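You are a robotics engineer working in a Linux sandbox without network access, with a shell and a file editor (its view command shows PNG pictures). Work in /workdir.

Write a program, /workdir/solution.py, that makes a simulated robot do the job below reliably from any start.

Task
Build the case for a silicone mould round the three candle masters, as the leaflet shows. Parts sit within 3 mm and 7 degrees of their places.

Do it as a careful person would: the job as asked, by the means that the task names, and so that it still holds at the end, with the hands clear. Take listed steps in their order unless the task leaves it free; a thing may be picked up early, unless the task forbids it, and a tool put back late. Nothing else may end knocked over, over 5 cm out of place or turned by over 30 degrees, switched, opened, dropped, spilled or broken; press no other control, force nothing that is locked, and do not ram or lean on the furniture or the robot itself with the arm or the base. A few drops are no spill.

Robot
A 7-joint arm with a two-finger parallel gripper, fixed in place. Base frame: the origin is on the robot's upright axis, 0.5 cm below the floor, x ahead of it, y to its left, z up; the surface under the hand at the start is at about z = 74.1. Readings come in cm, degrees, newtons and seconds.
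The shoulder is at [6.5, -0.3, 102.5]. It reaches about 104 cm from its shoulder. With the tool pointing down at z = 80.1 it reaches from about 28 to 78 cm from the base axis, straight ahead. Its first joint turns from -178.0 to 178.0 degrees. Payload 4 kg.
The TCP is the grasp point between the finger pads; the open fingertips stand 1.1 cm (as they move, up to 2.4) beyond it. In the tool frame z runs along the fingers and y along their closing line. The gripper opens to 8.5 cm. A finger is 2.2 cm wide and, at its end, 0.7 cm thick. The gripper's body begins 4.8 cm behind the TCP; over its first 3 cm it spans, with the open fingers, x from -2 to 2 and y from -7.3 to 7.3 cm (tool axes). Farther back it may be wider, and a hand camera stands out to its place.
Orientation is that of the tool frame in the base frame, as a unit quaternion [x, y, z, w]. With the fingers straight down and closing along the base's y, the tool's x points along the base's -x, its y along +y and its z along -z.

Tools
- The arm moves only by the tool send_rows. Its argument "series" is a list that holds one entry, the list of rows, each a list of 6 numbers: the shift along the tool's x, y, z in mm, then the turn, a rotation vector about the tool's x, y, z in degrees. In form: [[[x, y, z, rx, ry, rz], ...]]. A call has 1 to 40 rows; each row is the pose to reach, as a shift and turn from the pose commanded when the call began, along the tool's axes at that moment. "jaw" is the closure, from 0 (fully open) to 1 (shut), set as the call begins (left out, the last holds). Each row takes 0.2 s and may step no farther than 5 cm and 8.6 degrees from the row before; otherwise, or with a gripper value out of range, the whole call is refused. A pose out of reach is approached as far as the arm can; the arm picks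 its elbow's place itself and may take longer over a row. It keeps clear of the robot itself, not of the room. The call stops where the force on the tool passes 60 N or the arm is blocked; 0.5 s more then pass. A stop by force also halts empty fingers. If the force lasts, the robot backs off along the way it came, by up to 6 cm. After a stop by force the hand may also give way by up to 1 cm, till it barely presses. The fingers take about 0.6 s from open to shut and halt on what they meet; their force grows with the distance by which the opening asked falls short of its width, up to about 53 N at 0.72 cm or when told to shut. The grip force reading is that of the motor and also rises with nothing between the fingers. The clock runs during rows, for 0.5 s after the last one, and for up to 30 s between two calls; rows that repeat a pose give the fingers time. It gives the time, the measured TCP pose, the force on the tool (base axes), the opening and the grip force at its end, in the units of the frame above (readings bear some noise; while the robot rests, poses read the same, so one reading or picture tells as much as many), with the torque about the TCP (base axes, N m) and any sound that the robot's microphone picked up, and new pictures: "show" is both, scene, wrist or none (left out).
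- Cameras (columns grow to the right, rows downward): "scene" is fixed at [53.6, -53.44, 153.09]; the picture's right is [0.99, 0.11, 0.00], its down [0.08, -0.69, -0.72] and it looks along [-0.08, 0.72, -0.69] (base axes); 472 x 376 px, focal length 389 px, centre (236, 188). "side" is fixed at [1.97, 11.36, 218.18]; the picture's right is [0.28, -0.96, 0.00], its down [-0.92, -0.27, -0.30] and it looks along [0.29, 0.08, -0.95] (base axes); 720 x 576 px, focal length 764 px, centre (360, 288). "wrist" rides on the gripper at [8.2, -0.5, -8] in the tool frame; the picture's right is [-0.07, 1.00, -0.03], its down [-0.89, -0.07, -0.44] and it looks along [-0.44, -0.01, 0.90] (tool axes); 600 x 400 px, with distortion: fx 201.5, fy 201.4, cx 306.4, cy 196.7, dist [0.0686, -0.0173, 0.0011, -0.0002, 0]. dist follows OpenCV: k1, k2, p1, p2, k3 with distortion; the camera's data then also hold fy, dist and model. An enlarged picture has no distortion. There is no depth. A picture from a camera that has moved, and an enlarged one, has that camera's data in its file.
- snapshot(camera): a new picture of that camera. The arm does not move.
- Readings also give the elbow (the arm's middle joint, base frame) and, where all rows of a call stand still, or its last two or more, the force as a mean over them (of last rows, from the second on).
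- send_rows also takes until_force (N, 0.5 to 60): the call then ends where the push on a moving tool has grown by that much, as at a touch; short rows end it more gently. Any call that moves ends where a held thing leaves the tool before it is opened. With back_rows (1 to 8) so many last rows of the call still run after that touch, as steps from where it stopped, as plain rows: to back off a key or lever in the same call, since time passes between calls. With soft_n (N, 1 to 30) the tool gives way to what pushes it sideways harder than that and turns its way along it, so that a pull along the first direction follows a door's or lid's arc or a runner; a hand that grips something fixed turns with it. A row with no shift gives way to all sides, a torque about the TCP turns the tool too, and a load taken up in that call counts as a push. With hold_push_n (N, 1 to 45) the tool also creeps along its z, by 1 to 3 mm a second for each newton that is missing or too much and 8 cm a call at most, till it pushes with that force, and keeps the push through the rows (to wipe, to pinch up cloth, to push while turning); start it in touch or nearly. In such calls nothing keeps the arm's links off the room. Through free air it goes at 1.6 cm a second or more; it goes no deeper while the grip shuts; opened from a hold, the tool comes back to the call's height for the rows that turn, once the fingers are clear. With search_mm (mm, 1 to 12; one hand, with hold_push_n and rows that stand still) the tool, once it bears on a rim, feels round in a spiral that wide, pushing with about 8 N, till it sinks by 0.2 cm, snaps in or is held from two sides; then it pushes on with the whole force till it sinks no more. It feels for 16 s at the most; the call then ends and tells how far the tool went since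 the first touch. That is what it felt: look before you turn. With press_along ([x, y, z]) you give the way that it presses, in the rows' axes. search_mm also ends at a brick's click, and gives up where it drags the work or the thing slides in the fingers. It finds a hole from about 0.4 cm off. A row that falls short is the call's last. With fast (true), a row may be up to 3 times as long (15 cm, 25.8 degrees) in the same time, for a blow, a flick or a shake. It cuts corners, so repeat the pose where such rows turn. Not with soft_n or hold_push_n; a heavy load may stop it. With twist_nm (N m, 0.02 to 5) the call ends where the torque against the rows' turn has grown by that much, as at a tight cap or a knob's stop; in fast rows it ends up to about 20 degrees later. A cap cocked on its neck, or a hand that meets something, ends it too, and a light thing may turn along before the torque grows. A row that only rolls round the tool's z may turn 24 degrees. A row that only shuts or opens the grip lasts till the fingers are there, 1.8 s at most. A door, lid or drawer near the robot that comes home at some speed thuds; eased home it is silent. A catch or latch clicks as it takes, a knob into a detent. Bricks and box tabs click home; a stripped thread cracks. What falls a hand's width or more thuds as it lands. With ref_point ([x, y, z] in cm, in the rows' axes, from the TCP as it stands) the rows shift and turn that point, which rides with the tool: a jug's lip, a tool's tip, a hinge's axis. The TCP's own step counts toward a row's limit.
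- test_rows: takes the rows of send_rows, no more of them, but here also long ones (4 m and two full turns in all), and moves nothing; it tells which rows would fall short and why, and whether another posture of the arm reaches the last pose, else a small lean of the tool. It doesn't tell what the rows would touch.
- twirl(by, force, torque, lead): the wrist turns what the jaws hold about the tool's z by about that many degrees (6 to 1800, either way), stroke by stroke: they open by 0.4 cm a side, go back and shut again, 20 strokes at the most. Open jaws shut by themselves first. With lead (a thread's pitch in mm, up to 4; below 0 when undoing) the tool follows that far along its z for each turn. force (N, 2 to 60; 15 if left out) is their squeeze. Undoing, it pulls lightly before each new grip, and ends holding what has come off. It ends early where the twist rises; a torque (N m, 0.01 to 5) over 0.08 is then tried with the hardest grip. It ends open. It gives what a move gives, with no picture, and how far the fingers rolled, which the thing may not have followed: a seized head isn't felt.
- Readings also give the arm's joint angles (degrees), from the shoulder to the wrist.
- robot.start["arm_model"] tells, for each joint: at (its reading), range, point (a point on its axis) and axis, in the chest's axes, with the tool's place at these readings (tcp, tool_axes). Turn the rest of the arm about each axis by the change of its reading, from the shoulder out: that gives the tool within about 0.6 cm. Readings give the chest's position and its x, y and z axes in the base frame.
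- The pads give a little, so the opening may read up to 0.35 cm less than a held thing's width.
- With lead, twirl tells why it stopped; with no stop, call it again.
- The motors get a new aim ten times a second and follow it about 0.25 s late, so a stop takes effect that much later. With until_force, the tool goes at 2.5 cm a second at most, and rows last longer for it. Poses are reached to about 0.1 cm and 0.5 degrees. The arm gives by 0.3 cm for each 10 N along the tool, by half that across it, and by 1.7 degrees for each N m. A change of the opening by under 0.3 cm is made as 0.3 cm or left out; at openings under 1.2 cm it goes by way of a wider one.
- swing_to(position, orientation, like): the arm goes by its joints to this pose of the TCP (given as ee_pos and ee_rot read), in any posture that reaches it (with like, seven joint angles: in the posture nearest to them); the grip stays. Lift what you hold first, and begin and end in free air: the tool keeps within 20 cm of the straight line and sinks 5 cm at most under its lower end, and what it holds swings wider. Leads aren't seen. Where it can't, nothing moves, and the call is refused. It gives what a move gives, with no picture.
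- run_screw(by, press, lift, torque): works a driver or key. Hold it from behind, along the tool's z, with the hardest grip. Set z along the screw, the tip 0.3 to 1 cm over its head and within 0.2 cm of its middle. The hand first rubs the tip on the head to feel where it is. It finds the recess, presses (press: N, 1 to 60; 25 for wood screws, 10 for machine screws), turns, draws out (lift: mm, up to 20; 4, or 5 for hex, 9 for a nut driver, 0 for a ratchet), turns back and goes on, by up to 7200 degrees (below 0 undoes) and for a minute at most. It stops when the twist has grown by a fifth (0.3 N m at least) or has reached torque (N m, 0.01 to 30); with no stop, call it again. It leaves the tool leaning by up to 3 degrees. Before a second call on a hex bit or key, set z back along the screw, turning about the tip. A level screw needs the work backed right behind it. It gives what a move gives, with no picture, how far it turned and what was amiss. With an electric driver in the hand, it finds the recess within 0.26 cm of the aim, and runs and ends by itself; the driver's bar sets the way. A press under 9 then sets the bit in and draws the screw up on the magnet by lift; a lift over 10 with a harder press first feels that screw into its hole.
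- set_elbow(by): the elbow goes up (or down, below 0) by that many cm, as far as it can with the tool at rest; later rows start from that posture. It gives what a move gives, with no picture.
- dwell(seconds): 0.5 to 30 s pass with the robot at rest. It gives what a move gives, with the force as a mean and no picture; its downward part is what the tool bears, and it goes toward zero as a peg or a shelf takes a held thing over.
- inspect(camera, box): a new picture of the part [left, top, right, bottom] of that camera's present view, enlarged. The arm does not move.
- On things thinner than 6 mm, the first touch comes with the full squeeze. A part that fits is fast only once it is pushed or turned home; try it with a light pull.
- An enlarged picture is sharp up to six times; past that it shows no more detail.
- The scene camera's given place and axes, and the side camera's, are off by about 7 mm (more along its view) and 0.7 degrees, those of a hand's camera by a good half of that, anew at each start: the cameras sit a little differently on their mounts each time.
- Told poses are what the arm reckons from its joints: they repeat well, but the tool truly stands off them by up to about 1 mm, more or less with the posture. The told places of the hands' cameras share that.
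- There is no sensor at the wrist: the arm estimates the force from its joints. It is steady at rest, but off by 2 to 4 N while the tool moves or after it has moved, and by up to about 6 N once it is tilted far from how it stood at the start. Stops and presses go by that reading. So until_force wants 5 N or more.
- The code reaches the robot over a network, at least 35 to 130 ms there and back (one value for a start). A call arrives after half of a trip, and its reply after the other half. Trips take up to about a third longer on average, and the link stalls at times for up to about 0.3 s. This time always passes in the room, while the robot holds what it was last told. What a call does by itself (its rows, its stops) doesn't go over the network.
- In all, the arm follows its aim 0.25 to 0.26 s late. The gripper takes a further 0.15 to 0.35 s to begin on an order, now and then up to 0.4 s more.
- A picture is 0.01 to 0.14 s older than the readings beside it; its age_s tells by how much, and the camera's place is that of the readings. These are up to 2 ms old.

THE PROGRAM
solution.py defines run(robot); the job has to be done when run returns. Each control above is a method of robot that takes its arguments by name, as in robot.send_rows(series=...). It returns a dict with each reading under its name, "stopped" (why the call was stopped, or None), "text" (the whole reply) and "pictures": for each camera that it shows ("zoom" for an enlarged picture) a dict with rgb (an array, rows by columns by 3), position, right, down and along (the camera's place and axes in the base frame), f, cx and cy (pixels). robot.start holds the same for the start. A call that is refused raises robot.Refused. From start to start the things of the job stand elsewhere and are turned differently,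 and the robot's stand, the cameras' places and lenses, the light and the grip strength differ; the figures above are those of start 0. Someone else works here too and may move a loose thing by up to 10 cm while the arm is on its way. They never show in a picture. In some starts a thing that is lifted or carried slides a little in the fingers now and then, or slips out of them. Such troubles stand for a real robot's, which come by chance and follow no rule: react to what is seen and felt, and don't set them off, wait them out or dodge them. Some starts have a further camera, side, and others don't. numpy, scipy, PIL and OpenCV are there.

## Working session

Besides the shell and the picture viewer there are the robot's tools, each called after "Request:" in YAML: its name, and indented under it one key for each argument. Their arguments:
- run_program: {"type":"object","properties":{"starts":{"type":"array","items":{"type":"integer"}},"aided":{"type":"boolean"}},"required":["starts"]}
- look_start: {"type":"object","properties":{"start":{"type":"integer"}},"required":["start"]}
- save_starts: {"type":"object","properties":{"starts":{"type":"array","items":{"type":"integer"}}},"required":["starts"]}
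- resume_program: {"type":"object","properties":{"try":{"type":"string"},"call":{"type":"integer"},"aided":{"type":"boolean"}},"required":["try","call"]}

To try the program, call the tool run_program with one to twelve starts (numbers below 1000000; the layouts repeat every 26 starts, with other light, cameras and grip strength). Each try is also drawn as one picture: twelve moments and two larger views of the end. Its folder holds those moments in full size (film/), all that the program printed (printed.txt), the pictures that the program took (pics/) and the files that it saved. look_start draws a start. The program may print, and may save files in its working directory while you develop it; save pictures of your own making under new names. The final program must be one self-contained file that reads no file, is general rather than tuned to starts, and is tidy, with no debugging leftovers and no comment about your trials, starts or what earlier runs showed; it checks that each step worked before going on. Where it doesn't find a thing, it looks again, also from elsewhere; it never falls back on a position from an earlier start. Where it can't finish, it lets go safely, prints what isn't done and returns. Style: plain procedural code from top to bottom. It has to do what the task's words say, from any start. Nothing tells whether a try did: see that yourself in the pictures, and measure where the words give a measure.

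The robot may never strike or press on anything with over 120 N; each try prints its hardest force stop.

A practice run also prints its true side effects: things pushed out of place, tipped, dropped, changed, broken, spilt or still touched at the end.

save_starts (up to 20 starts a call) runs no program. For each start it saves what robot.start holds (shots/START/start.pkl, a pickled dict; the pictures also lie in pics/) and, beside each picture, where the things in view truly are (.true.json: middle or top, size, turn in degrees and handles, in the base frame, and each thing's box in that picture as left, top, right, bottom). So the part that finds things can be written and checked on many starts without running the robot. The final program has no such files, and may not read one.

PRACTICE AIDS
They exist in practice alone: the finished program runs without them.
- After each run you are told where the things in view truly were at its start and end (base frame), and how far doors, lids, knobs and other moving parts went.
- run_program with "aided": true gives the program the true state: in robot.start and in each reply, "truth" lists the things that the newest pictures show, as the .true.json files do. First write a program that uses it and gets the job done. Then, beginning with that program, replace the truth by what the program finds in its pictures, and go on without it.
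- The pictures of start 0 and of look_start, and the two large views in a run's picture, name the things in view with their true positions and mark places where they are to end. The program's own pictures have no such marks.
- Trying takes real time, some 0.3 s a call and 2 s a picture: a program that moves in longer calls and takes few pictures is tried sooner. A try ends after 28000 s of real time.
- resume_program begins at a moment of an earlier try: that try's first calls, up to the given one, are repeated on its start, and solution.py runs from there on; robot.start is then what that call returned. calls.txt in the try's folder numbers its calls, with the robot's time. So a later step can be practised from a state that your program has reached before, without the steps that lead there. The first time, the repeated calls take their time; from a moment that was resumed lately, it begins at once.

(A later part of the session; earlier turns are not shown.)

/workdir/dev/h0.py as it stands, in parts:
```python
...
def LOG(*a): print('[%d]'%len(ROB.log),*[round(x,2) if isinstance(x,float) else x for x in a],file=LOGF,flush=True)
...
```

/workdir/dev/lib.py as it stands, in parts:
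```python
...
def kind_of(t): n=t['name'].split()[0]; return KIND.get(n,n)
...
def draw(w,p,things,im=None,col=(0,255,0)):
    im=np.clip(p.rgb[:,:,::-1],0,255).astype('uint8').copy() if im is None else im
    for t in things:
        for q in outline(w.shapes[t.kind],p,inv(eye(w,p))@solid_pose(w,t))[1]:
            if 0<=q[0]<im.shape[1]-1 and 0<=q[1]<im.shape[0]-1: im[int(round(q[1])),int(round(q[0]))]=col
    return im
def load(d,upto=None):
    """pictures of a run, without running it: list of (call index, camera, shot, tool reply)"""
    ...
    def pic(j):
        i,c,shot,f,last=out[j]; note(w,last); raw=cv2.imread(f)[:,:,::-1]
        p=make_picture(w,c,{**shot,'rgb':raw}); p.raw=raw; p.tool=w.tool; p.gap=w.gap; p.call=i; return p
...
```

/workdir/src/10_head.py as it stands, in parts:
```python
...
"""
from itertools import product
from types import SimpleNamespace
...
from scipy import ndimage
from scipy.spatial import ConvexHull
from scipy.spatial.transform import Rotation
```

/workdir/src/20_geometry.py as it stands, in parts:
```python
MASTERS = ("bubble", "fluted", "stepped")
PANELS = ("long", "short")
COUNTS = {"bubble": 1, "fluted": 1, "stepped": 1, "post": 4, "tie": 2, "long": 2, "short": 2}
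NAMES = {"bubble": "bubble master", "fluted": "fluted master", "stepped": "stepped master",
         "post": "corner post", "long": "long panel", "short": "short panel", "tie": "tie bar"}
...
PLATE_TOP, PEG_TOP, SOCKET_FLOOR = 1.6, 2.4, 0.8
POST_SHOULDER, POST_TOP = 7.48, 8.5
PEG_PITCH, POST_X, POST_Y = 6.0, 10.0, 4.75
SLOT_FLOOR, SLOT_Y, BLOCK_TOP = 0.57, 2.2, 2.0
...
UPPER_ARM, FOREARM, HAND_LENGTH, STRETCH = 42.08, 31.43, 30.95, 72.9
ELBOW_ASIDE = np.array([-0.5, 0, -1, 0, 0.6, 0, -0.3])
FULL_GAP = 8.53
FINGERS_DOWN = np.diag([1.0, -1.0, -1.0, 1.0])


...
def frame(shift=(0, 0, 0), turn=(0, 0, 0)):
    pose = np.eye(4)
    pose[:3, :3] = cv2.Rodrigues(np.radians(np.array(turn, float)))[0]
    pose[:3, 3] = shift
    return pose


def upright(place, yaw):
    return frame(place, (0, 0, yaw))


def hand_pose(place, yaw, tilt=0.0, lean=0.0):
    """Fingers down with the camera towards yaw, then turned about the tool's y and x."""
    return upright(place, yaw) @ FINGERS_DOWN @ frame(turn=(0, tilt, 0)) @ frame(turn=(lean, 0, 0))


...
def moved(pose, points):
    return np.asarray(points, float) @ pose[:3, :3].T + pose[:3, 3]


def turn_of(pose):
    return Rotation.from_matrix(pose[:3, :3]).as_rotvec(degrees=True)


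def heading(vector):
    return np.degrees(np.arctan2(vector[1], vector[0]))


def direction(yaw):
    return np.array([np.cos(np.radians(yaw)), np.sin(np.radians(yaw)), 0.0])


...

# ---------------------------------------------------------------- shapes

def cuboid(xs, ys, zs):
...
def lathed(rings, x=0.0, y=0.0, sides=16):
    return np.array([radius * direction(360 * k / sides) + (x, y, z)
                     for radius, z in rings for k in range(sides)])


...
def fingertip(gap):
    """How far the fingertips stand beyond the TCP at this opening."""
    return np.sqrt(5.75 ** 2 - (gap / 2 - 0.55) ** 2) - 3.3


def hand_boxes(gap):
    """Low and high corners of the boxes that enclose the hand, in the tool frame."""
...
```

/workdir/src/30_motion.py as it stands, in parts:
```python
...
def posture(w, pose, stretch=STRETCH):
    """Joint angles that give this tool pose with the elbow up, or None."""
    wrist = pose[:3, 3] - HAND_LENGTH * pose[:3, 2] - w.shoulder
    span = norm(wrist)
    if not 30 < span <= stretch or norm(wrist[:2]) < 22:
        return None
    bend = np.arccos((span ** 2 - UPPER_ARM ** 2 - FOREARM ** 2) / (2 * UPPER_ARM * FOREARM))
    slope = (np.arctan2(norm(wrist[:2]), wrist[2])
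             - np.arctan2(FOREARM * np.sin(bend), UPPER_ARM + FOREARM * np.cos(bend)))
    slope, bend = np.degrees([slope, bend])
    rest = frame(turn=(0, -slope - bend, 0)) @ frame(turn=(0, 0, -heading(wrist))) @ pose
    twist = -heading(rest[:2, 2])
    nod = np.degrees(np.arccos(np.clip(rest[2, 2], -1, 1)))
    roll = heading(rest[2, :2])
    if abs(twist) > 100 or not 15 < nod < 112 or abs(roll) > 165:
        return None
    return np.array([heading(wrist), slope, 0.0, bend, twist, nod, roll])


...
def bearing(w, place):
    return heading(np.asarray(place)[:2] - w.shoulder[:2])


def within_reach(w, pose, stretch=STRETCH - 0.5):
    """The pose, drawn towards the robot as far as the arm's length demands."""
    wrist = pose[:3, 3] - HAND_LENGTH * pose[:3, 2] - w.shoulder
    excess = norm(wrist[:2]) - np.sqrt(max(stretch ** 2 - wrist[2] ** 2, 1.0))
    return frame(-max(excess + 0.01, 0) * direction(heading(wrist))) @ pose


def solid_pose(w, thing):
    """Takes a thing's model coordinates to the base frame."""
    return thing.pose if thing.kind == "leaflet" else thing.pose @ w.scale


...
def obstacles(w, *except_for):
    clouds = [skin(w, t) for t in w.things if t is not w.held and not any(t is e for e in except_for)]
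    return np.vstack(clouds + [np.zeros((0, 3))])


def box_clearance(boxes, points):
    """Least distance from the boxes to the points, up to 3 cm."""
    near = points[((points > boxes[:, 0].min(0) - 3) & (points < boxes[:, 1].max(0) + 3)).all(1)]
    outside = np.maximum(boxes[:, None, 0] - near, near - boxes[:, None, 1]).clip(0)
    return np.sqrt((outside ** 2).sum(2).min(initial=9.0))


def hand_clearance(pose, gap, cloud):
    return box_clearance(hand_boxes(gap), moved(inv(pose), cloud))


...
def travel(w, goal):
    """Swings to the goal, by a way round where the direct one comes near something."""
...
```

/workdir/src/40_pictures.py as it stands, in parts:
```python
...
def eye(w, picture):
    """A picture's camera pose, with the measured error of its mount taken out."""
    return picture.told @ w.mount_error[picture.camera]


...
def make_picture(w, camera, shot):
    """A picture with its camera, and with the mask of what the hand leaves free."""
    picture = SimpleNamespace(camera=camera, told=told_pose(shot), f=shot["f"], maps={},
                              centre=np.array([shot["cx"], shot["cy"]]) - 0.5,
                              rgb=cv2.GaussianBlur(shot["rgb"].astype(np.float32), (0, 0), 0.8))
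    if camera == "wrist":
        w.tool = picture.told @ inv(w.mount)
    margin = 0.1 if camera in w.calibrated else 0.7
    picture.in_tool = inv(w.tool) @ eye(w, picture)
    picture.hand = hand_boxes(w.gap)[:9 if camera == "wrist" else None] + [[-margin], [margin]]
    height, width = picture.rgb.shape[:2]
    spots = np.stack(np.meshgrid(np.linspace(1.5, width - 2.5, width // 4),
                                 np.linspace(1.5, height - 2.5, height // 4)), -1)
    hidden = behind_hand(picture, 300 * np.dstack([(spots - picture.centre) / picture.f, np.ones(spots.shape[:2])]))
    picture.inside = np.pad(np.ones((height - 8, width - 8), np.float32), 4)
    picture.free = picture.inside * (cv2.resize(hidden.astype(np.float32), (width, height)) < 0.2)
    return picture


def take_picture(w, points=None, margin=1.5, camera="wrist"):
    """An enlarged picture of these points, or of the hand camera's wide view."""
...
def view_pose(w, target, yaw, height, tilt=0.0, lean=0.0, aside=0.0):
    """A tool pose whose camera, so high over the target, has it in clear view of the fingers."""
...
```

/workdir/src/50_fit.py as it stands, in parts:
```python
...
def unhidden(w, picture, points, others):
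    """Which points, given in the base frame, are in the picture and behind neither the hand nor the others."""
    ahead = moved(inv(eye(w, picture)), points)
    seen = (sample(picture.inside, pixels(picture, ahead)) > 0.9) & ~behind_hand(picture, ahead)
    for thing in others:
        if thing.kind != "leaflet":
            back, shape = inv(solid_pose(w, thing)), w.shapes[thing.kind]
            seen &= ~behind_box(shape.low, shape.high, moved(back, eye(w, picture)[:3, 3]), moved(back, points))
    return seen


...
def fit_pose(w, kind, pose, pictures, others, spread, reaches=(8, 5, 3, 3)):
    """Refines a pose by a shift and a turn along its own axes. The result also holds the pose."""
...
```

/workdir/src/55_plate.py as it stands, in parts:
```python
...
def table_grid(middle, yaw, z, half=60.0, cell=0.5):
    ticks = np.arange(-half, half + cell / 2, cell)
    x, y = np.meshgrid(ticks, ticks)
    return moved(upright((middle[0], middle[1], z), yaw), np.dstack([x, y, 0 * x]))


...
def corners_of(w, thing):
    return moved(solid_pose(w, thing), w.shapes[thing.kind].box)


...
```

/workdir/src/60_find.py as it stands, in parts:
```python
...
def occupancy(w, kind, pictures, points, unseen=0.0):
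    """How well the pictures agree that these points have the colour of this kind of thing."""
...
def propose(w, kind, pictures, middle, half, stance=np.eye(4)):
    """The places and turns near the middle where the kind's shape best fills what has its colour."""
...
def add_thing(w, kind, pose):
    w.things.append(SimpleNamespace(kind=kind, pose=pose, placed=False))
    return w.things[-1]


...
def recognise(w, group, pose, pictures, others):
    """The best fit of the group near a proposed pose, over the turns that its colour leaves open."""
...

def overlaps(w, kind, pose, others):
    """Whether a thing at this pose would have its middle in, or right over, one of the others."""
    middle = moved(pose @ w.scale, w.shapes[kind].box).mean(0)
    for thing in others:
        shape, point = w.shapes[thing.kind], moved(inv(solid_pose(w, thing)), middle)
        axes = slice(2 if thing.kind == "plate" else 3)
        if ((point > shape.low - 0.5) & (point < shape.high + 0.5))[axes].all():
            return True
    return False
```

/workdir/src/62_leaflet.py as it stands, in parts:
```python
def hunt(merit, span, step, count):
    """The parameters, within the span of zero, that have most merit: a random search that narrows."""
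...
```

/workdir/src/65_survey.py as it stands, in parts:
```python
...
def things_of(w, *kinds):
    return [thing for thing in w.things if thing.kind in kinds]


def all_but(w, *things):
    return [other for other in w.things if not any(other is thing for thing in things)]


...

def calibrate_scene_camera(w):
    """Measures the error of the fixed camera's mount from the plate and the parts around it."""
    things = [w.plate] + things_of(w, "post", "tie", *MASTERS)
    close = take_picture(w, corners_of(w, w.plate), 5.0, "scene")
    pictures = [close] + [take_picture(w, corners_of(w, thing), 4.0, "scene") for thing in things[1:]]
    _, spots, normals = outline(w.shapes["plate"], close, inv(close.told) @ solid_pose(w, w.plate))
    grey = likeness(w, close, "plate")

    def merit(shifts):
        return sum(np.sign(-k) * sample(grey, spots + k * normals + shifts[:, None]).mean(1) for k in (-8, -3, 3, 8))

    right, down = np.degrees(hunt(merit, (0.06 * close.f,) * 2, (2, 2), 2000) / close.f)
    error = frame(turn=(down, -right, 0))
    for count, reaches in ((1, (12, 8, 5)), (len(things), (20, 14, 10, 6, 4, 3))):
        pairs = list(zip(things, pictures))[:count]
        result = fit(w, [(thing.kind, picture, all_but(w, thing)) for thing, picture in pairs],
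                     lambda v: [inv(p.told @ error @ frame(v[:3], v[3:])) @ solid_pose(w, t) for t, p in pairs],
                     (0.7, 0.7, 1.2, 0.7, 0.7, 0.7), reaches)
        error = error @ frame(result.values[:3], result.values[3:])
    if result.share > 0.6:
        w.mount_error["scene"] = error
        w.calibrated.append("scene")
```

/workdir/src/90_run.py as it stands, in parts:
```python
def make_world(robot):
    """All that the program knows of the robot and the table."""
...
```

```bash
cd /workdir
for s in 1 11 5 22; do echo == $s; grep -v confirm runs/014_start$s/log.txt | cut -c1-110 | sed 's/candle master//; s/wall panel//; s/TRUTH/T/' | tr '\n' ';' | cut -c1-2300; echo; done; python3 - <<'EOF'
import pickle
start,log=pickle.load(open('/workdir/runs/014_start1/log.pkl','rb'))
print(start['arm_model']['range']); print(start['truth'][3])
EOF
```

```text
== 1
[51] ['wrist', 'scene'];[69] drop long 6.1 [30.27 62.41];[70] T long  [29.9, 62.3, 80.5] 146.0 90 z0 2.0;[70] T panel block [29.3, 60.6, 79.3] -31.0 0 z0 0.0;[70] T leaflet [71.8, 60.9, 92.7] -38.0 0 z0 0.0;[89] drop short 7.2 [66.06 17.82];[90] T short  [70.6, 13.2, 84.2] -86.0 90 z0 2.0;[109] drop long 8.5 [68.88 20.71];[113] skip short;[132] drop post 9.2 [50.81 18.35];[133] T corner post [49.7, 23.1, 79.2] 102.0 90 z0 0.0;[152] drop post 7.1 [55.71 15.35];[172] drop post 11.6 [54.85  5.6 ];[191] drop bubble 11.9 [17.66 54.43];[192] T bubble  [20.9, 57.8, 80.1] 138.0 91 z0 -0.1;[211] drop fluted 11.9 [30.62 35.77];[212] T fluted  [33.0, 37.8, 80.1] -48.0 94 z0 -0.3;[231] drop stepped 11.9 [27.43 42.57];[232] T stepped  [27.3, 43.8, 80.9] 11.0 0 z0 0.0;[251] drop tie 11.9 [63.04  2.63];

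== 11
[51] ['wrist', 'scene'];[70] drop long 9.0 [73.39 26.13];[71] T long  [72.6, 26.0, 77.8] 134.0 0 z0 2.1;[71] T panel block [71.7, 24.5, 73.4] -46.0 0 z0 0.0;[91] drop short 10.5 [10.77 65.02];[92] T short  [4.4, 64.4, 72.6] 103.0 90 z0 0.0;[92] T panel block [13.0, 66.0, 73.4] -70.0 0 z0 0.0;[92] T leaflet [53.9, 64.3, 85.2] -43.0 0 z0 0.0;[111] drop long 10.0 [15.26 66.68];[112] T long  [11.6, 65.9, 74.7] 112.0 90 z0 2.1;[131] drop short 4.7 [69.93 22.76];[132] T long  [77.1, 31.5, 72.6] 130.0 90 z0 0.0;[132] T short  [69.8, 22.8, 74.7] 135.0 90 z0 2.1;[154] drop post 3.8 [37.97 57.36];[155] T corner post [37.7, 58.1, 76.8] -53.0 0 z0 0.0;[174] drop post 7.7 [50.22  7.81];[175] T corner post [54.2, 3.8, 73.5] 109.0 90 z0 0.0;[175] T corner post [51.4, 2.0, 76.8] -85.0 0 z0 0.0;[194] drop post 5.7 [47.94 26.73];[195] T corner post [48.3, 27.5, 76.8] -37.0 0 z0 0.0;[219] drop bubble 12.2 [ 6.24 51.01];[220] T bubble  [8.9, 54.5, 74.7] -30.0 92 z0 -0.1;[239] drop fluted 12.1 [55.54 19.96];[240] T fluted  [59.9, 14.2, 74.6] 136.0 95 z0 -0.3;[259] drop stepped 12.1 [24.07 43.22];[260] T stepped  [15.5, 41.8, 74.2] -62.0 106 z0 -1.1;[279] drop tie 12.2 [72.48  0.34];[280] T tie bar [74.3, 0.8, 73.2] 157.0 180 z0 0.0;[280] T white tray [104.7, -25.1, 74.8] -40.0 0 z0 1.3;

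== 5
[51] ['wrist', 'scene'];[70] drop long 9.1 [78.93  6.34];[71] T long  [80.4, 4.6, 67.0] 128.0 90 z0 1.7;[71] T panel block [76.9, 5.5, 66.0] -66.0 0 z0 0.0;[88] drop short 6.1 [36.7 46.7];[89] T leaflet [80.4, 47.0, 76.4] -56.0 0 z0 0.0;[108] drop long 8.2 [41.06 46.75];[109] T long  [44.6, 46.8, 66.3] 90.0 113 z0 0.0;[128] drop short 5.4 [74.93  4.57];[129] T short  [74.8, 4.6, 69.0] -67.0 9 z0 0.5;[148] drop post 4.9 [65.   4.2];[149] T corner post [65.3, 3.3, 68.8] -26.0 0 z0 0.0;[168] drop post 7.8 [60.69 -0.24];[169] T corner post [61.4, -0.2, 68.8] -79.0 0 z0 0.0;[188] drop post 5.7 [50.08  0.55];[189] T corner post [50.6, 0.6, 68.8] -41.0 0 z0 0.0;[208] drop bubble 10.6 [42.97 31.46];[209] T bubble  [40.8, 33.4, 67.3] 48.0 0 z0 0.0;[226] drop fluted 10.5 [24.43 68.18];[246] drop stepped 10.5 [48.05 17.85];[247] T corner post [61.5, -0.7, 68.8] -98.0 0 z0 0.0;[247] T stepped  [60.7, 2.5, 66.8] 86.0 107 z0 -1.0;[264] drop tie 10.6 [31.32 64.75];[265] T tie bar [26.1, 64.9, 66.1] 150.0 90 z0 0.0;

== 22
[51] ['wrist'];[67] drop long 6.1 [73.46  8.05];[68] T mould case plate [51.1, 25.3, 85.9] -136.0 0 z0 0.0;[68] T long  [70.7, 6.1, 90.0] 140.0 33 z0 2.2;[68] T short  [70.2, 4.2, 88.9] 140.0 5 z0 0.6;[68] T panel block [71.9, 6.2, 85.7] -40.0 0 z0 0.0;[68] T leaflet [76.6, 53.3, 100.2] -53.0 0 z0 0.0;[86] drop short 6.1 [26.9  53.81];[87] T panel block [28.9, 55.3, 85.7] -52.0 0 z0 0.0;[101] drop long 9.3 [30.65 56.72];[116] drop short 5.8 [70.05  4.  ];[117] T fluted  [69.8, -7.3, 87.5] -133.0 0 z0 0.0;[117] T stepped  [58.2, 5.3, 87.5] 163.0 0 z0 0.0;[117] T long  [68.6, 2.8, 87.0] 131.0 100 z0 1.3;[117] T short  [65.7, -0.9, 84.8] 143.0 90 z0 0.0;[136] drop post 4.2 [20.54 43.19];[137] T corner post [20.8, 42.7, 89.4] -57.0 0 z0 0.0;[155] drop post 9.2 [40.01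 32.73];[156] T corner post [40.0, 33.0, 89.4] -87.0 0 z0 0.0;[174] drop post 7.5 [57.05 -0.48];[191] drop bubble 13.0 [44.2  56.88];[192] T bubble  [38.2, 62.2, 86.8] -44.0 91 z0 -0.1;[194] skip fluted;[194] skip stepped;[212] drop tie 13.0 [14.77 54.02];[213] T tie bar [6.5, 51.9, 85.7] 23.0 90 z0 0.0;

[[-175.0, 175.0], [-126.0, 126.0], [-175.0, 175.0], [2.0, 145.0], [-175.0, 175.0], [-117.0, 117.0], [-175.0, 175.0]]
{'name': 'corner post', 'centre': [54.9, 5.6, 82.6], 'size': [1.8, 1.8, 8.8], 'yaw': -68.0, 'tilt': 0, 'foot_top_z': [78.3, 87.0]}
```

```bash
cd /workdir && cat > src/63_fallen.py <<'EOF'
def centre_of(w, kind):
    """The middle of a thing's box, in its own frame."""
    return moved(w.scale, w.shapes[kind].box).mean(0)


def tumbled_poses(w, kind, pictures, middle, half, others):
    """For each patch of the kind's colour near the middle, the poses at any tilt in which its shape fills it."""
    shape, cell, centre = w.shapes[kind], 0.4, centre_of(w, kind)
    corner = np.r_[middle[:2] - half, w.plate.pose[2, 3] - cell]
    grid = corner + cell * np.moveaxis(np.indices((round(2 * half / cell),) * 2 + (30,)), 0, -1)
    volume = occupancy(w, kind, pictures, grid)
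    for thing in others:
        volume[within(w, thing, grid, 0.0)] = 0
    blurred = ndimage.gaussian_filter(volume, 3, mode="constant")
    peaks = np.argwhere((blurred == ndimage.maximum_filter(blurred, 15)) & (blurred > 0.08))
    normals = (shape.left + shape.right) / norm(shape.left + shape.right, axis=1, keepdims=True)
    heights = (shape.points + normals) @ shape.faces[:, :3].T + shape.faces[:, 3]
    outer = np.flatnonzero(np.maximum.reduceat(heights, shape.first_face, axis=1).min(1) > 0.5)
    outer = np.random.default_rng(0).choice(outer, 70)
    marks = np.vstack([moved(w.scale, shape.points[outer]) + out * normals[outer] - centre for out in (-0.35, 0.8)])
    for peak in sorted(map(tuple, peaks), key=lambda peak: -blurred[peak])[:4]:
        poses = []
        for stance in (frame(), frame(turn=(90, 0, 0)), frame(turn=(0, 180 if kind in MASTERS else 90, 0))):
            def merit(trials):
                turns = Rotation.from_euler("ZYX", trials[:, 3:], degrees=True).as_matrix()
                points = turns @ moved(stance, marks).T + (grid[peak] - corner + trials[:, :3])[..., None]
                filled = ndimage.map_coordinates(volume, points.transpose(1, 0, 2) / cell, order=1)
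                return filled @ np.repeat((1.0, -0.5), 70) / 70 - np.abs(trials[:, 4:]).sum(1) / 1500

            reach = 1 + 0.7 * np.ptp(marks, axis=0).max() / 2
            best = hunt(merit, (reach, reach, 3, 180, 45, 45), (0.5, 0.5, 0.4, 6, 5, 7), 8000)
            pose = frame(grid[peak] + best[:3], Rotation.from_euler("ZYX", best[3:], degrees=True).as_rotvec(degrees=True))
            poses += [pose @ upright((0, 0, 0), yaw) @ stance @ frame(-centre)
                      for yaw in (range(0, 360, 45) if kind in MASTERS else (0, 180) if kind == "post" else (0,))]
        yield poses


def within(w, thing, points, margin):
    shape, points = w.shapes[thing.kind], moved(inv(solid_pose(w, thing)), points)
    return ((points > shape.low - margin) & (points < shape.high + margin)).all(-1)


EOF
cat > dev/t4.py <<'EOF'
from lib import *
only=sys.argv[1].split(',') if len(sys.argv)>1 else None
ims=[]
for s in (1,11,5,22):
    d=f'runs/014_start{s}'; w,pic,out,log=load(d); drops=pickle.load(open(d+'/drops.pkl','rb'))
    for kind,old,a,b in drops:
        part=min(things_of(w,kind),key=lambda t:norm(t.pose[:3,3]-old[:3,3]))
        if only and kind not in only: continue
        P=[pic(j) for j in range(len(out)) if a<=out[j][0]<b and out[j][1] in w.calibrated]
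        T=[t for n,k,r in log[a:b+1] if not isinstance(r,str) for t in r.get('truth') or [] if kind_of(t)==kind]
        others=all_but(w,part); t0=time.time(); best=None
        for n,poses in enumerate(tumbled_poses(w,kind,P,old[:3,3],22,others)):
            R=[fit_pose(w,kind,p,P,others,(1,1,1,15,15,15),(16,11,8,5,3)) for p in poses]
            R.sort(key=lambda r:-r.share)
            if best is None or R[0].share>best[0].share: best=R
            if R[0].share>.66: break
        if best is None: print(s,kind,'none'); continue
        r=best[0]; c=moved(r.pose,centre_of(w,kind)); t=min(T,key=lambda t:norm(t['centre']-c))
        print(s,kind,len(P),'peak',n,'share %.2f %.2f'%(r.share,best[1].share),'err %.1f'%norm(t['centre']-c),'tilt %.0f'%np.degrees(np.arccos(r.pose[2,2])),t['tilt'],'%.1fs'%(time.time()-t0))
        if r.share>.6: part.pose=r.pose
        if r.share<.75 or norm(t['centre']-c)>.4:
            for j,p in enumerate(P[:1]+P[-2:]): f=f'pics/d{len(ims)}.png'; cv2.imwrite(f,cv2.resize(draw(w,p,[SimpleNamespace(kind=kind,pose=r.pose)]),(600,400),interpolation=cv2.INTER_AREA)); ims.append(f)
print(len(ims))
EOF
python3 dev/t4.py; cat dev/mont.py
```

```text
1 long 4 peak 0 share 0.97 0.32 err 0.1 tilt 90 90 0.9s
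1 short 5 peak 3 share 0.69 0.62 err 23.8 tilt 90 90 2.2s
1 long 5 peak 0 share 0.94 0.56 err 0.0 tilt 2 2 0.9s
1 post 5 peak 0 share 0.91 0.91 err 0.0 tilt 90 90 1.1s
1 post 5 peak 0 share 0.92 0.92 err 0.2 tilt 0 0 1.1s
1 post 5 peak 1 share 0.92 0.92 err 0.1 tilt 0 0 1.8s
1 bubble 4 peak 0 share 0.87 0.54 err 0.1 tilt 90 91 4.7s
1 fluted 5 peak 0 share 0.88 0.79 err 0.1 tilt 94 94 1.8s
1 stepped 5 peak 0 share 0.92 0.91 err 0.1 tilt 1 0 1.9s
import sys,cv2,numpy as np
def mont(files,out,cols,scale=1.0):
    ims=[cv2.imread(f) if isinstance(f,str) else f for f in files]
    ims=[cv2.resize(i,None,fx=scale,fy=scale,interpolation=cv2.INTER_AREA if scale<1 else cv2.INTER_CUBIC) for i in ims]
    h=max(i.shape[0] for i in ims); w=max(i.shape[1] for i in ims)
    rows=(len(ims)+cols-1)//cols
    M=np.zeros((rows*h,cols*w,3),np.uint8)
    for k,i in enumerate(ims):
        r,c=divmod(k,cols); M[r*h:r*h+i.shape[0],c*w:c*w+i.shape[1]]=i
    cv2.imwrite(out,M)
if __name__=='__main__':
    mont(sys.argv[4:],sys.argv[1],int(sys.argv[2]),float(sys.argv[3]))Traceback (most recent call last):
  File "/workdir/dev/t4.py", line 18, in <module>
    r=best[0]; c=moved(r.pose,centre_of(w,kind)); t=min(T,key=lambda t:norm(t['centre']-c))
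                                                    ~~~^^^^^^^^^^^^^^^^^^^^^^^^^^^^^^^^^^^^
ValueError: min() iterable argument is empty
```

```bash
cd /workdir && sed -i "s/t=min(T,key=lambda t:norm(t\['centre'\]-c))/t=min(T or [dict(centre=[0,0,0],tilt=-1)],key=lambda t:norm(t['centre']-c))/" dev/t4.py && python3 dev/t4.py
```

```text
1 long 4 peak 0 share 0.97 0.32 err 0.1 tilt 90 90 1.1s
1 short 5 peak 3 share 0.69 0.62 err 23.8 tilt 90 90 2.6s
1 long 5 peak 0 share 0.94 0.56 err 0.0 tilt 2 2 1.1s
1 post 5 peak 0 share 0.91 0.91 err 0.0 tilt 90 90 1.3s
1 post 5 peak 0 share 0.92 0.92 err 0.2 tilt 0 0 1.3s
1 post 5 peak 1 share 0.92 0.92 err 0.1 tilt 0 0 2.0s
1 bubble 4 peak 0 share 0.87 0.54 err 0.1 tilt 90 91 6.3s
1 fluted 5 peak 0 share 0.88 0.79 err 0.1 tilt 94 94 2.1s
1 stepped 5 peak 0 share 0.92 0.91 err 0.1 tilt 1 0 2.2s
1 tie 5 peak 0 share 0.98 0.78 err 98.2 tilt 1 -1 1.0s
11 long 5 peak 0 share 0.93 0.59 err 0.1 tilt 1 0 1.2s
11 short 4 peak 0 share 1.00 0.36 err 0.1 tilt 90 90 1.0s
11 long 5 peak 0 share 0.92 0.40 err 0.0 tilt 89 90 1.1s
11 short 5 peak 0 share 0.78 0.48 err 11.8 tilt 88 90 1.1s
11 post 5 peak 0 share 0.94 0.94 err 0.1 tilt 0 0 1.3s
11 post 5 peak 0 share 0.87 0.87 err 0.1 tilt 89 90 1.3s
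11 post 5 peak 0 share 0.92 0.92 err 0.1 tilt 0 0 1.3s
11 bubble 5 peak 0 share 0.84 0.64 err 0.2 tilt 92 92 8.6s
11 fluted 5 peak 0 share 0.86 0.54 err 0.1 tilt 95 95 2.3s
11 stepped 5 peak 0 share 0.93 0.60 err 0.1 tilt 106 106 2.5s
11 tie 5 peak 0 share 0.84 0.64 err 0.1 tilt 5 180 1.1s
5 long 5 peak 0 share 0.99 0.36 err 0.1 tilt 91 90 1.1s
5 short 3 peak 1 share 0.96 0.85 err 0.1 tilt 0 0 1.4s
5 long 5 peak 0 share 1.00 1.00 err 0.1 tilt 67 113 1.1s
5 short 5 peak 0 share 0.87 0.36 err 9.9 tilt 89 9 1.1s
5 post 5 peak 0 share 0.93 0.93 err 0.1 tilt 0 0 1.3s
5 post 5 peak 0 share 0.83 0.83 err 0.0 tilt 0 0 1.4s
5 post 5 peak 0 share 0.68 0.67 err 0.6 tilt 1 0 1.4s
5 bubble 5 peak 0 share 0.91 0.90 err 0.0 tilt 1 0 8.2s
5 fluted 3 peak 0 share 0.95 0.95 err 0.1 tilt 1 0 1.5s
5 stepped 5 peak 0 share 0.93 0.74 err 0.1 tilt 107 107 1.9s
5 tie 3 peak 0 share 1.00 0.90 err 0.1 tilt 91 90 0.8s
22 long 3 peak 1 share 0.57 0.44 err 1.3 tilt 26 33 1.3s
22 short 4 peak 1 share 0.54 0.37 err 4.0 tilt 65 5 1.4s
22 long 2 peak 0 share 0.46 0.45 err 2.6 tilt 107 0 0.9s
22 short 2 peak 0 share 0.46 0.45 err 5.1 tilt 88 90 0.8s
22 post 4 peak 0 share 0.91 0.91 err 0.1 tilt 0 0 1.2s
22 post 4 peak 0 share 0.92 0.92 err 0.1 tilt 0 0 1.2s
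22 post 4 peak 0 share 0.91 0.91 err 0.1 tilt 0 0 1.1s
22 bubble 3 peak 0 share 0.94 0.57 err 0.1 tilt 91 91 4.5s
22 tie 3 peak 0 share 0.96 0.89 err 0.1 tilt 92 90 0.8s
27
```

```bash
cd /workdir && cat shots/*/pics/*.true.json | python3 -c "
import sys,re,collections
print(collections.Counter(re.findall(r'\"name\": \"([^\"]+)\"',sys.stdin.read())))"
python3 - <<'EOF'
import re
def sub(f,a,b):
    s=open(f).read(); assert a in s,(f,a); open(f,'w').write(s.replace(a,b))
f='src/30_motion.py'
sub(f,'''    if abs(twist) > 100 or not 15 < nod < 112 or abs(roll) > 165:
        return None
''','''    if abs(twist) > 100:
        twist, nod, roll = twist % 360 - 180, -nod, roll % 360 - 180
    if abs(nod) > 112 or abs(roll) > 165:
        return None
''')
sub('src/40_pictures.py','''    picture.in_tool = inv(w.tool) @ eye(w, picture)
''','''    picture.tool, picture.in_tool = w.tool, inv(w.tool) @ eye(w, picture)
''')
sub('src/50_fit.py','''            back, shape = inv(solid_pose(w, thing)), w.shapes[thing.kind]
''','''            back = inv(picture.tool @ w.grip @ w.scale if thing is w.held else solid_pose(w, thing))
            shape = w.shapes[thing.kind]
''')
sub('src/60_find.py','pose=pose, placed=False','pose=pose, lost=False')
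sub('src/63_fallen.py','within(w, thing, grid, 0.0)','within(w, thing, grid, 0.0 if thing.kind in BASES else 0.6)')
sub('src/20_geometry.py' if 'PANELS = ' in open('src/20_geometry.py').read() else 'src/10_head.py','PANELS = ("long", "short")\n','PANELS = ("long", "short")\nBASES = ("plate", "block")\n')
s=open('src/63_fallen.py').read()
i=s.index('def tumbled_poses'); j=s.index('def within')
centre,tumb,within=s[:i],s[i:j],s[j:]
open('src/63_fallen.py','w').write(tumb)
s=open('src/60_find.py').read()
s=s[:s.index('def overlaps')]+centre+'''def within(w, thing, points, margin):
    """Which points lie in a thing's box, grown by the margin."""
    shape, points = w.shapes[thing.kind], moved(inv(solid_pose(w, thing)), points)
    return ((points > shape.low - margin) & (points < shape.high + margin)).all(-1)


def overlaps(w, kind, pose, others):
    """Whether a thing at this pose would have its middle in one of the others, or its foot in the plate."""
    middle = moved(pose, centre_of(w, kind))
    foot = np.r_[middle[:2], moved(pose @ w.scale, w.shapes[kind].skin)[:, 2].min() + 1.3]
    return any(within(w, thing, foot if thing.kind == "plate" else middle, 0.0 if thing.kind in BASES else 0.5)
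               for thing in others)


'''
open('src/60_find.py','w').write(s)
EOF
cat > src/68_review.py <<'EOF'
# ---------------------------------------------------------------- looking again

def look_at(w, thing, margin=2.0):
    """Enlarged pictures of a thing from the calibrated cameras."""
    return [take_picture(w, corners_of(w, thing), margin, camera) for camera in w.calibrated]


def look_round(w, middle, half):
    """Pictures of a part of the table from several sides."""
    region, pictures = middle + lathed([(half, 0), (half, 5)]), []
    for yaw, tilt, lean, aside in ((-90, -22, 0, 0), (-90, 10, 22, 12), (-90, 0, -8, -17), (-50, 35, 0, 0)):
        if travel(w, view_pose(w, middle, bearing(w, middle) + yaw, 32, tilt, lean, aside)):
            pictures.append(take_picture(w, region, 0))
    return pictures + [take_picture(w, region, 0, w.calibrated[-1])]


def riders(w, thing):
    """The parts that stand on the plate or in a block."""
    return [part for part in things_of(w, *COUNTS) if thing.kind in BASES and part is not w.held
            and within(w, thing, moved(part.pose, centre_of(w, part.kind)), (0, 0, 12))]


def set_pose(w, thing, pose):
    """Gives a thing a new pose, and takes along what stands on it."""
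    for part in riders(w, thing):
        part.pose = pose @ inv(thing.pose) @ part.pose
    thing.pose, thing.lost = pose, False


def confirm(w, thing, pictures):
    """Measures a resting thing anew. False, and the thing counts as lost, if it is not about where it was."""
    play = [(0.5, 0.002), (0.5, 0.002), (0.002, 3)] if thing.kind in BASES else [(0.5, 0.4), (0.5, 0.4), (0.15, 5)]
    spread = (np.abs(thing.pose[:3, :3]).T @ play).T.ravel()
    result = fit_pose(w, thing.kind, thing.pose, pictures, all_but(w, thing), spread, (6, 4, 3))
    if result.share < 0.8:
        wider = fit_pose(w, thing.kind, thing.pose, pictures, all_but(w, thing), spread, (20, 14, 9, 6, 4))
        result = wider if wider.share > result.share + 0.07 else result
    LOG('confirm', thing.kind, result.values, result.on_edge, result.in_view)
    if result.share > (0.45 if thing.kind in BASES else 0.6):
        set_pose(w, thing, result.pose)
    elif result.in_view.sum() > 40:
        thing.lost = True
    return not thing.lost


def sightings(w, thing, pictures, middle, half):
    """Fits of a lost thing near the middle: standing on the table or at a block, then lying in any way."""
    kind, carried = thing.kind, riders(w, thing)
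    others = [other for other in all_but(w, thing, *carried) if not other.lost]
    if kind in PANELS:
        guesses = [[block.pose @ frame(moved(w.scale, shift)) for shift in
                    product((0, -3, 3), (-SLOT_Y, SLOT_Y), (SLOT_FLOOR, BLOCK_TOP))]
                   for block in things_of(w, "block") if norm(block.pose[:3, 3] - middle) < half]
    else:
        guesses = []
        group = [(member.kind, inv(thing.pose) @ member.pose) for member in [thing] + carried]
        for pose in propose(w, kind, pictures, middle, half)[:6]:
            if not overlaps(w, kind, pose, others):
                yield recognise(w, group, pose, pictures, others)
    for poses in chain(guesses, [] if kind in BASES else tumbled_poses(w, kind, pictures, middle, half, others)):
        results = [fit_pose(w, kind, pose, pictures, others, (1, 1, 1, 15, 15, 15), (16, 11, 8, 5, 3)) for pose in poses]
        yield from sorted((r for r in results if not overlaps(w, kind, r.pose, others)), key=lambda r: -r.share)[:1]


def search(w, thing, pictures, middle, half):
    """Gives a lost thing the pose at which the pictures show it, if they do."""
    best = SimpleNamespace(share=0.64, pose=None)
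    for result in sightings(w, thing, pictures, middle, half):
        best = max(best, result, key=lambda r: r.share)
        if best.share > 0.82:
            break
    LOG('search', thing.kind, best.share, best.pose is not None and (moved(best.pose, centre_of(w, thing.kind)), best.pose[2, :3]))
    if best.pose is not None:
        flipped = thing.kind == "plate" and best.pose[:3, 0] @ thing.pose[:3, 0] < 0
        set_pose(w, thing, best.pose @ upright((0, 0, 0), 180 * flipped))


def review(w, place, half=17.0):
    """Looks at a place from several sides, and finds again what is no longer where it was."""
    middle = np.r_[place[:2], w.plate.pose[2, 3]]
    pictures = look_round(w, middle, half)
    for kinds in (BASES, COUNTS):
        things = [thing for thing in things_of(w, *kinds) if thing is not w.held]
        for thing in things:
            if norm(thing.pose[:2, 3] - middle[:2]) < half:
                confirm(w, thing, pictures)
        for thing in things:
            if thing.lost:
                search(w, thing, pictures, middle, half + 7)


def seek(w, thing):
    """Looks for a lost thing further round the place where it was last known. False if it is not seen."""
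    place = thing.pose[:3, 3]
    for away, yaw in ((0, 0), (24, 90), (24, -90), (18, 180), (18, 0)):
        if thing.lost:
            review(w, place + away * direction(bearing(w, place) + yaw), 24.0)
    return not thing.lost


EOF
cat > src/70_plan.py <<'EOF'
# ---------------------------------------------------------------- where parts can rest

def make_rest(kind, base, offset, depth=0.0, cost=0.0):
    """A place for a part: its pose on a base thing (or on the table), and how deep it is set in there."""
    return SimpleNamespace(kind=kind, base=base, offset=offset, depth=depth, cost=cost)


def pose_of(rest):
    return rest.offset if rest.base is None else rest.base.pose @ rest.offset


def make_seats(w, order):
    """The places of the parts on the plate, in the order of the leaflet's steps."""
    pins = SOCKET_FLOOR + POST_TOP
    rows = [(kind, (k - 1) * PEG_PITCH, 0, 0, PLATE_TOP, PEG_TOP) for k, kind in enumerate(order)]
    rows += [("post", x, y, 0, SOCKET_FLOOR, PLATE_TOP) for y, x in product((POST_Y, -POST_Y), (POST_X, -POST_X))]
    rows += [("long", 0, y, 0, PLATE_TOP, pins) for y in (POST_Y, -POST_Y)]
    rows += [("short", x, 0, 90, PLATE_TOP, pins) for x in (-POST_X, POST_X)]
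    rows += [("tie", x, 0, 90, SOCKET_FLOOR + POST_SHOULDER, pins) for x in (-POST_X, POST_X)]
    return [make_rest(kind, w.plate, upright(moved(w.scale, (x, y, z)), yaw), (top - z) * w.scale[2, 2])
            for kind, x, y, yaw, z, top in rows]


def turns_of(w, kind):
    """The turns that leave a part looking the same."""
    if kind in MASTERS + ("post",):
        return [upright((0, 0, 0), yaw) for yaw in (0, 90, 180, 270)]
    over = frame(2 * centre_of(w, kind), (180, 0, 0))
    return [upright((0, 0, 0), yaw) @ flip for flip, yaw in product((np.eye(4), over), (0, 180))]


def sits_in(w, part, seat):
    """Whether the part is within 3 mm and 7 degrees of this seat."""
    centre = centre_of(w, part.kind)
    errors = [inv(pose_of(seat) @ turn) @ part.pose for turn in turns_of(w, part.kind)]
    return part.kind == seat.kind and not part.lost and any(
        norm(moved(error, centre) - centre) < 0.3 and norm(turn_of(error)) < 7 for error in errors)


def open_seats(w):
    return [seat for seat in w.seats if not any(sits_in(w, part, seat) for part in things_of(w, seat.kind))]


def free_spot(w, part):
    """A place on the table, well within reach, that is far from all other things."""
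    grid = table_grid(w.plate.pose[:3, 3], 0, w.plate.pose[2, 3], cell=1.0).reshape(-1, 3)
    room = KDTree(obstacles(w, part)[:, :2]).query(grid[:, :2])[0]
    away = grid[:, :2] - w.shoulder[:2]
    merit = (room.clip(0, 16) - 3 * (beyond(w.table_bounds, grid) + 3).clip(0)
             - 0.4 * (np.abs(norm(away, axis=1) - 52) - 6).clip(0) - 0.03 * np.abs(heading(away.T) - w.ahead))
    return grid[merit.argmax()]


def table_rests(w, part):
    """The ways to set a part down on a free spot; the more easily it would topple, the more they cost."""
    spot, rests = free_spot(w, part), []
    stances = [(0, 0, 0), (0, 90, 0)] + {"post": []}.get(part.kind, [(0, 22, 0) if part.kind in MASTERS else (90, 0, 0)])
    for stance, yaw in product(stances, (0, 45, 90, 135, 180, 270)):
        turn = frame(turn=stance) @ frame(-centre_of(w, part.kind))
        size = np.ptp(moved(turn @ w.scale, w.shapes[part.kind].box), axis=0)
        if yaw < 180 or (stance[1] and part.kind in MASTERS + ("post",)):
            pose = upright(spot + (0, 0, size[2] / 2), bearing(w, spot) + yaw) @ turn
            rests.append(make_rest(part.kind, None, pose, cost=size[2] / size[:2].min() + stance[1] % 90 / 3))
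    return rests


def slot_rests(w, part):
    """The ways to stand a panel in the empty slots of the blocks, on its foot or on its end."""
    rests = []
    for block, side in product(things_of(w, "block") if part.kind in PANELS else [], (-1, 1)):
        slot = frame(moved(w.scale, (0, side * SLOT_Y, SLOT_FLOOR)))
        on_end = frame((0, 0, size_of(w, part.kind)[0] / 2), (0, 90, 0)) @ frame(-centre_of(w, part.kind))
        if not block.lost and not overlaps(w, "short", block.pose @ slot, all_but(w, part)):
            stances = [on_end] + [np.eye(4)] * (part.kind == "short" or side < 0)
            depth = (BLOCK_TOP - SLOT_FLOOR) * w.scale[2, 2]
            rests += [make_rest(part.kind, block, slot @ stance, depth, 2.0) for stance in stances]
    return rests


# ---------------------------------------------------------------- choosing grasps

def size_of(w, kind):
    return np.ptp(moved(w.scale, w.shapes[kind].box), axis=0)


def width_of(w, kind, grip):
    return size_of(w, kind)[np.abs(grip[1, :3]).argmax()]


def grips(w, kind):
    """The ways to hold a part, best first: their costs, and the part's pose in the tool frame."""
    length, width, top = size_of(w, kind)
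    on_side = frame((0, top / 2, width / 2), (90, 0, 0))
    shares = (0,) if kind in MASTERS + ("post",) else (0, -0.12, 0.12, -0.25, 0.25, -0.36, 0.36)
    options = []
    for tilt, share in product((-52, -45, -37, -30, -15, -7, 0, 5, 10, 17, 25, 33, 40, 47, 55, 62), shares):
        x, sine = share * length, np.sin(np.radians(tilt))
        if kind == "post":
            ways = [((0, 0, top - 3.2), bite, np.eye(4), cost) for bite, cost in ((1.6, 0), (0.0, 4))]
        elif kind in PANELS:
            ways = [((x, 0, top - 1.0), bite, np.eye(4), cost) for bite, cost in ((1.0, 0), (0.2, 4))]
            ways.append(((x, 0, 1.1 * abs(sine)), 0.0, on_side, 4))
        else:
            ways = [((x + sine, 0, 0.25 + 0.9 * abs(sine)), 0.0, stance, 0)
                    for stance in [np.eye(4)] + [on_side] * (kind == "tie")]
        for contact, bite, stance, cost in ways:
            gap = width_of(w, kind, stance)
            grip = inv(hand_pose(contact, 0, tilt) @ frame((0, 0, bite - fingertip(gap)))) @ stance
            body = hand_boxes(gap)[[3, 7, 8, 9, 10, 11, 12]]
            if box_clearance(body, moved(grip @ w.scale, w.shapes[kind].skin)) > 0.3:
                options.append((cost + abs(tilt) / (12 if tilt > 0 else 8) + 10 * abs(share), grip))
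    return sorted(options, key=lambda option: option[0])


def clear_level(w):
    """A height over the finished case and all loose parts."""
    return w.plate.pose[2, 3] + (SOCKET_FLOOR + POST_TOP) * w.scale[2, 2] + 2.5


def way_cost(w, way, gap, cloud):
    """What speaks against the open hand taking this way; infinite if it cannot."""
    postures = []
    for pose in way:
        postures.append(posture(w, pose))
        if postures[-1] is None:
            return np.inf
    boxes, upward = hand_boxes(gap), way[0][2, :3]
    heights = (boxes * upward).min(1).sum(1) + way[0][2, 3] - w.plate.pose[2, 3]
    if heights.min() < -0.1 or heights[8:].min() < 0.8 or beyond(w.arm_bounds, moved(way[0], (0, 0, -HAND_LENGTH))) > 8:
        return np.inf
    clearance = 3.0
    for (first, last), share in product(zip(way, way[1:]), (0, 0.3, 0.6)):
        clearance = min(clearance, hand_clearance(first + share * (last - first), gap, cloud))
        if clearance < 0.15:
            return np.inf
    turn, _, _, bend, _, _, roll = postures[1]
    return 1.0 / clearance + abs(roll) / 400 + max(0, 25 - bend) / 10 + max(0, turn - 90) / 5


def best_hold(w, kind, pose, grip, straight, cloud, leans=(0,)):
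    """The best way for the hand to hold a part at this pose by this grip.

    The way leads straight up by so much, then on till the part and the fingers are clear.
    """
    best, width = SimpleNamespace(cost=np.inf), width_of(w, kind, grip)
    pads = frame((0, 0, fingertip(width) - 0.8))
    own = moved(pose @ w.scale, w.shapes[kind].skin)
    by_edges = kind in PANELS and width > 2
    cloud = np.vstack([own, cloud - (0, 0, 0.3 * by_edges)])
    for turn in turns_of(w, kind):
        square = pose @ turn @ inv(grip)
        if square[2, 2] > -0.3:
            continue
        out = straight * ((0, 0, 1) - square[2, 1] * square[:3, 1])
        rise = max(clear_level(w) - own[:, 2].min(), own[:, 2].max() + 4 - square[2, 3], straight)
        for lean, play in product(leans, (2.0, 0.9)):
            if abs(lean) + 2 / play + 0.5 < best.cost:
                tool, gap = square @ pads @ frame(turn=(lean, 0, 0)) @ inv(pads), min(width + play, FULL_GAP)
                way = [tool, frame(out) @ tool, within_reach(w, frame((*out[:2], rise)) @ tool)]
                cost = abs(lean) + way_cost(w, way, gap, cloud)
                if cost < best.cost:
                    best = SimpleNamespace(cost=cost, way=way, gap=gap, turn=turn)
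    return best


def surroundings(w, part, pose):
    cloud = obstacles(w, part)
    return cloud[norm(cloud - pose[:3, 3], axis=1) < 42]


def best_pick(w, part, grip):
    """The best way to take a part where it is. A standing panel may be taken with the hand leaning."""
    standing_panel = width_of(w, part.kind, grip) < 1
    return best_hold(w, part.kind, part.pose, grip, 2.2 if standing_panel else 1.0, surroundings(w, part, part.pose),
                     (0, 2, -2, 4, -4, 6, -6, 9, -9) if standing_panel else (0,))


def best_put(w, part, grip, rest, cloud):
    return best_hold(w, part.kind, pose_of(rest), grip, rest.depth + HOVER, cloud)


def plan_move(w, part, rests):
    """The best grip for taking the part to one of the rests, with the holds at both ends."""
    best = SimpleNamespace(cost=np.inf)
    clouds = [surroundings(w, part, pose_of(rest)) for rest in rests]
    for cost, grip in [(0, w.grip)] if part is w.held else grips(w, part.kind):
        if cost + min(rest.cost for rest in rests) + 2.5 > best.cost:
            break
        pick = SimpleNamespace(cost=0) if part is w.held else best_pick(w, part, grip)
        for rest, cloud in zip(rests, clouds):
            if cost + pick.cost + rest.cost + 1 < best.cost:
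                put = best_put(w, part, grip, rest, cloud)
                total = cost + pick.cost + put.cost + rest.cost
                if total < best.cost:
                    best = SimpleNamespace(cost=total, part=part, grip=grip, pick=pick, put=put, rest=rest)
    return best


def plan_detour(w, part, seat):
    """The first move of the best way to the seat on which the part is set down and taken anew."""
    stops = table_rests(w, part) + slot_rests(w, part)
    costs, options = zip(*grips(w, part.kind))
    clouds = [surroundings(w, part, pose_of(rest)) for rest in [seat] + stops]
    holds = np.array([[best_put(w, part, grip, rest, cloud).cost for grip in options]
                      for rest, cloud in zip([seat] + stops, clouds)])
    to_go = np.r_[0, np.full(len(stops), np.inf)]
    for _ in range(3):
        by_grip = (holds + to_go[:, None]).min(0) + costs
        to_go[1:] = (holds[1:] + by_grip).min(1) + [stop.cost + 8 for stop in stops]
    for stop, cost in zip(stops, to_go[1:]):
        stop.cost = cost
    return plan_move(w, part, stops)


EOF
python3 - <<'EOF'
def sub(f,a,b):
    s=open(f).read(); assert a in s,(f,a); open(f,'w').write(s.replace(a,b))
sub('src/10_head.py','from itertools import product','from itertools import chain, product')
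sub('src/10_head.py','import ConvexHull','import ConvexHull, KDTree')
sub('src/20_geometry.py','FULL_GAP = 8.53\n','FULL_GAP = 8.53\nHOVER = 0.8\n')
sub('src/20_geometry.py','''# ---------------------------------------------------------------- shapes
''','''def beyond(bounds, points):
    """How far points lie outside a convex outline, seen from above."""
    return (points[..., :2] @ bounds[:, :2].T + bounds[:, 2]).max(-1)


# ---------------------------------------------------------------- shapes
''')
sub('src/65_survey.py','''def calibrate_scene_camera''','''def set_bounds(w):
    """The things mark out where there surely is table, and where there surely is room for the arm."""
    ground = obstacles(w)[:, :2]
    w.table_bounds = ConvexHull(ground).equations
    w.arm_bounds = ConvexHull(np.vstack([ground, w.shoulder[:2]])).equations


def calibrate_scene_camera''')
EOF
cat > dev/t3.py <<'EOF'
from lib import *
from truth import things
def world(k):
    T=things(k); st=pickle.load(open(f'shots/{k}/start.pkl','rb')); w=make_world(SimpleNamespace(start=st))
    pl=[t for t in T if 'plate' in t['name']][0]; s=pl['size'][0]/25; h=[t for t in T if 'post' in t['name']][0]['size'][2]/8.5
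    w.scale=np.diag([s,s,h,1]); w.things=[t for t in map(true_thing,T) if t.kind in list(COUNTS)+['plate']]; w.plate=things_of(w,'plate')[0]
    for t in w.things: t.lost=False
    for l in things_of(w,'long'):
        if l.pose[:3,1]@direction(bearing(w,l.pose[:3,3]))>0: l.pose=l.pose@upright((0,0,0),180)
        add_thing(w,'block',l.pose@frame((0,2.2*s,-.57*h)))
    if w.plate.pose[:3,0]@direction(bearing(w,w.plate.pose[:3,3])-90)<0: w.plate.pose=w.plate.pose@upright((0,0,0),180)
    w.ahead=bearing(w,w.plate.pose[:3,3]); set_bounds(w); w.seats=make_seats(w,MASTERS); return w
def say(pl):
    g=inv(pl.grip); t=lambda p:np.degrees(np.arcsin(p[2,0])); lean=np.degrees(np.arcsin(pl.pick.way[0][2,1]))
    a,b=t(pl.pick.way[0]),t(pl.put.way[0])
    return '%.0f'%pl.cost+('t%.0f'%a if abs(a)>1 else '')+('>%.0f'%b if abs(a-b)>1 else '')+('x%.0f'%g[0,3] if abs(g[0,3])>1 else '')+('L%.0f'%lean if abs(lean)>1 else '')
def route(w,p,seat):
    out=''
    for n in range(6):
        pl=plan_move(w,p,[seat])
        if pl.cost>25: pl=min(pl,plan_detour(w,p,seat),key=lambda q:q.cost)
        if not np.isfinite(pl.cost): out+='NONE(%d,%d)'%(norm((p.pose[:3,3]-w.shoulder)[:2]),norm((pose_of(seat)[:3,3]-w.shoulder)[:2])); break
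        out+=say(pl); p.pose=pose_of(pl.rest)
        if pl.rest is seat: break
        out+='/%s/'%('slot' if pl.rest.base else 'tab')
    p.pose=pose_of(seat); return out
if __name__=='__main__':
  for k in map(int,sys.argv[1:]) if sys.argv[1:] else range(26):
    w=world(k); out='%2d'%k; t0=time.time()
    for seat in w.seats:
        plans=[(plan_move(w,p,[seat]),p) for p in things_of(w,seat.kind) if not p.placed]
        if not plans: out+=' %s:?'%seat.kind[:2]; continue
        pl,p=min(plans,key=lambda a:a[0].cost); p.placed=True
        r=route(w,p,seat)
        if pl.cost>5.5: out+=' '+seat.kind[:2]+r
    print(out,'%.0fs'%(time.time()-t0),flush=True)
EOF
timeout 550 python3 dev/t3.py
```

```text
Counter({'corner post': 348, 'long wall panel': 174, 'short wall panel': 174, 'tie bar': 174, 'mould case plate': 87, 'bubble candle master': 87, 'fluted candle master': 87, 'stepped candle master': 87, 'panel block': 69, 'leaflet': 3})
 0 1s
 1 3s
 2 3s
 3 lo10t10L-4 6s
 4 lo7t5L-2 3s
 5 2s
 6 flNONE(78,48) st7 5s
 7 bu7t40 lo10L-6 sh7 sh7 9s
 8 lo7t17x-2 sh7 sh8t5 8s
 9 fl7t25 2s
10 lo7t25x-3 sh6t10 4s
11 2s
12 lo8t33x-3 sh6 sh8t17 8s
13 lo8t33x-3 sh6 sh7t5 7s
14 buNONE(84,67) lo11t40x-3L2 sh7t10 sh11t25 11s
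15 3s
16 ti6t5x-3 3s
17 2s
18 lo6t17 lo9t33x-3 sh8t10x-1 7s
19 2s
20 lo11t10L6 7s
21 3s
22 stNONE(52,39) ti6t40 3s
23 tiNONE(85,51) 6s
24 3s
25 tiNONE(83,51) 8s
```

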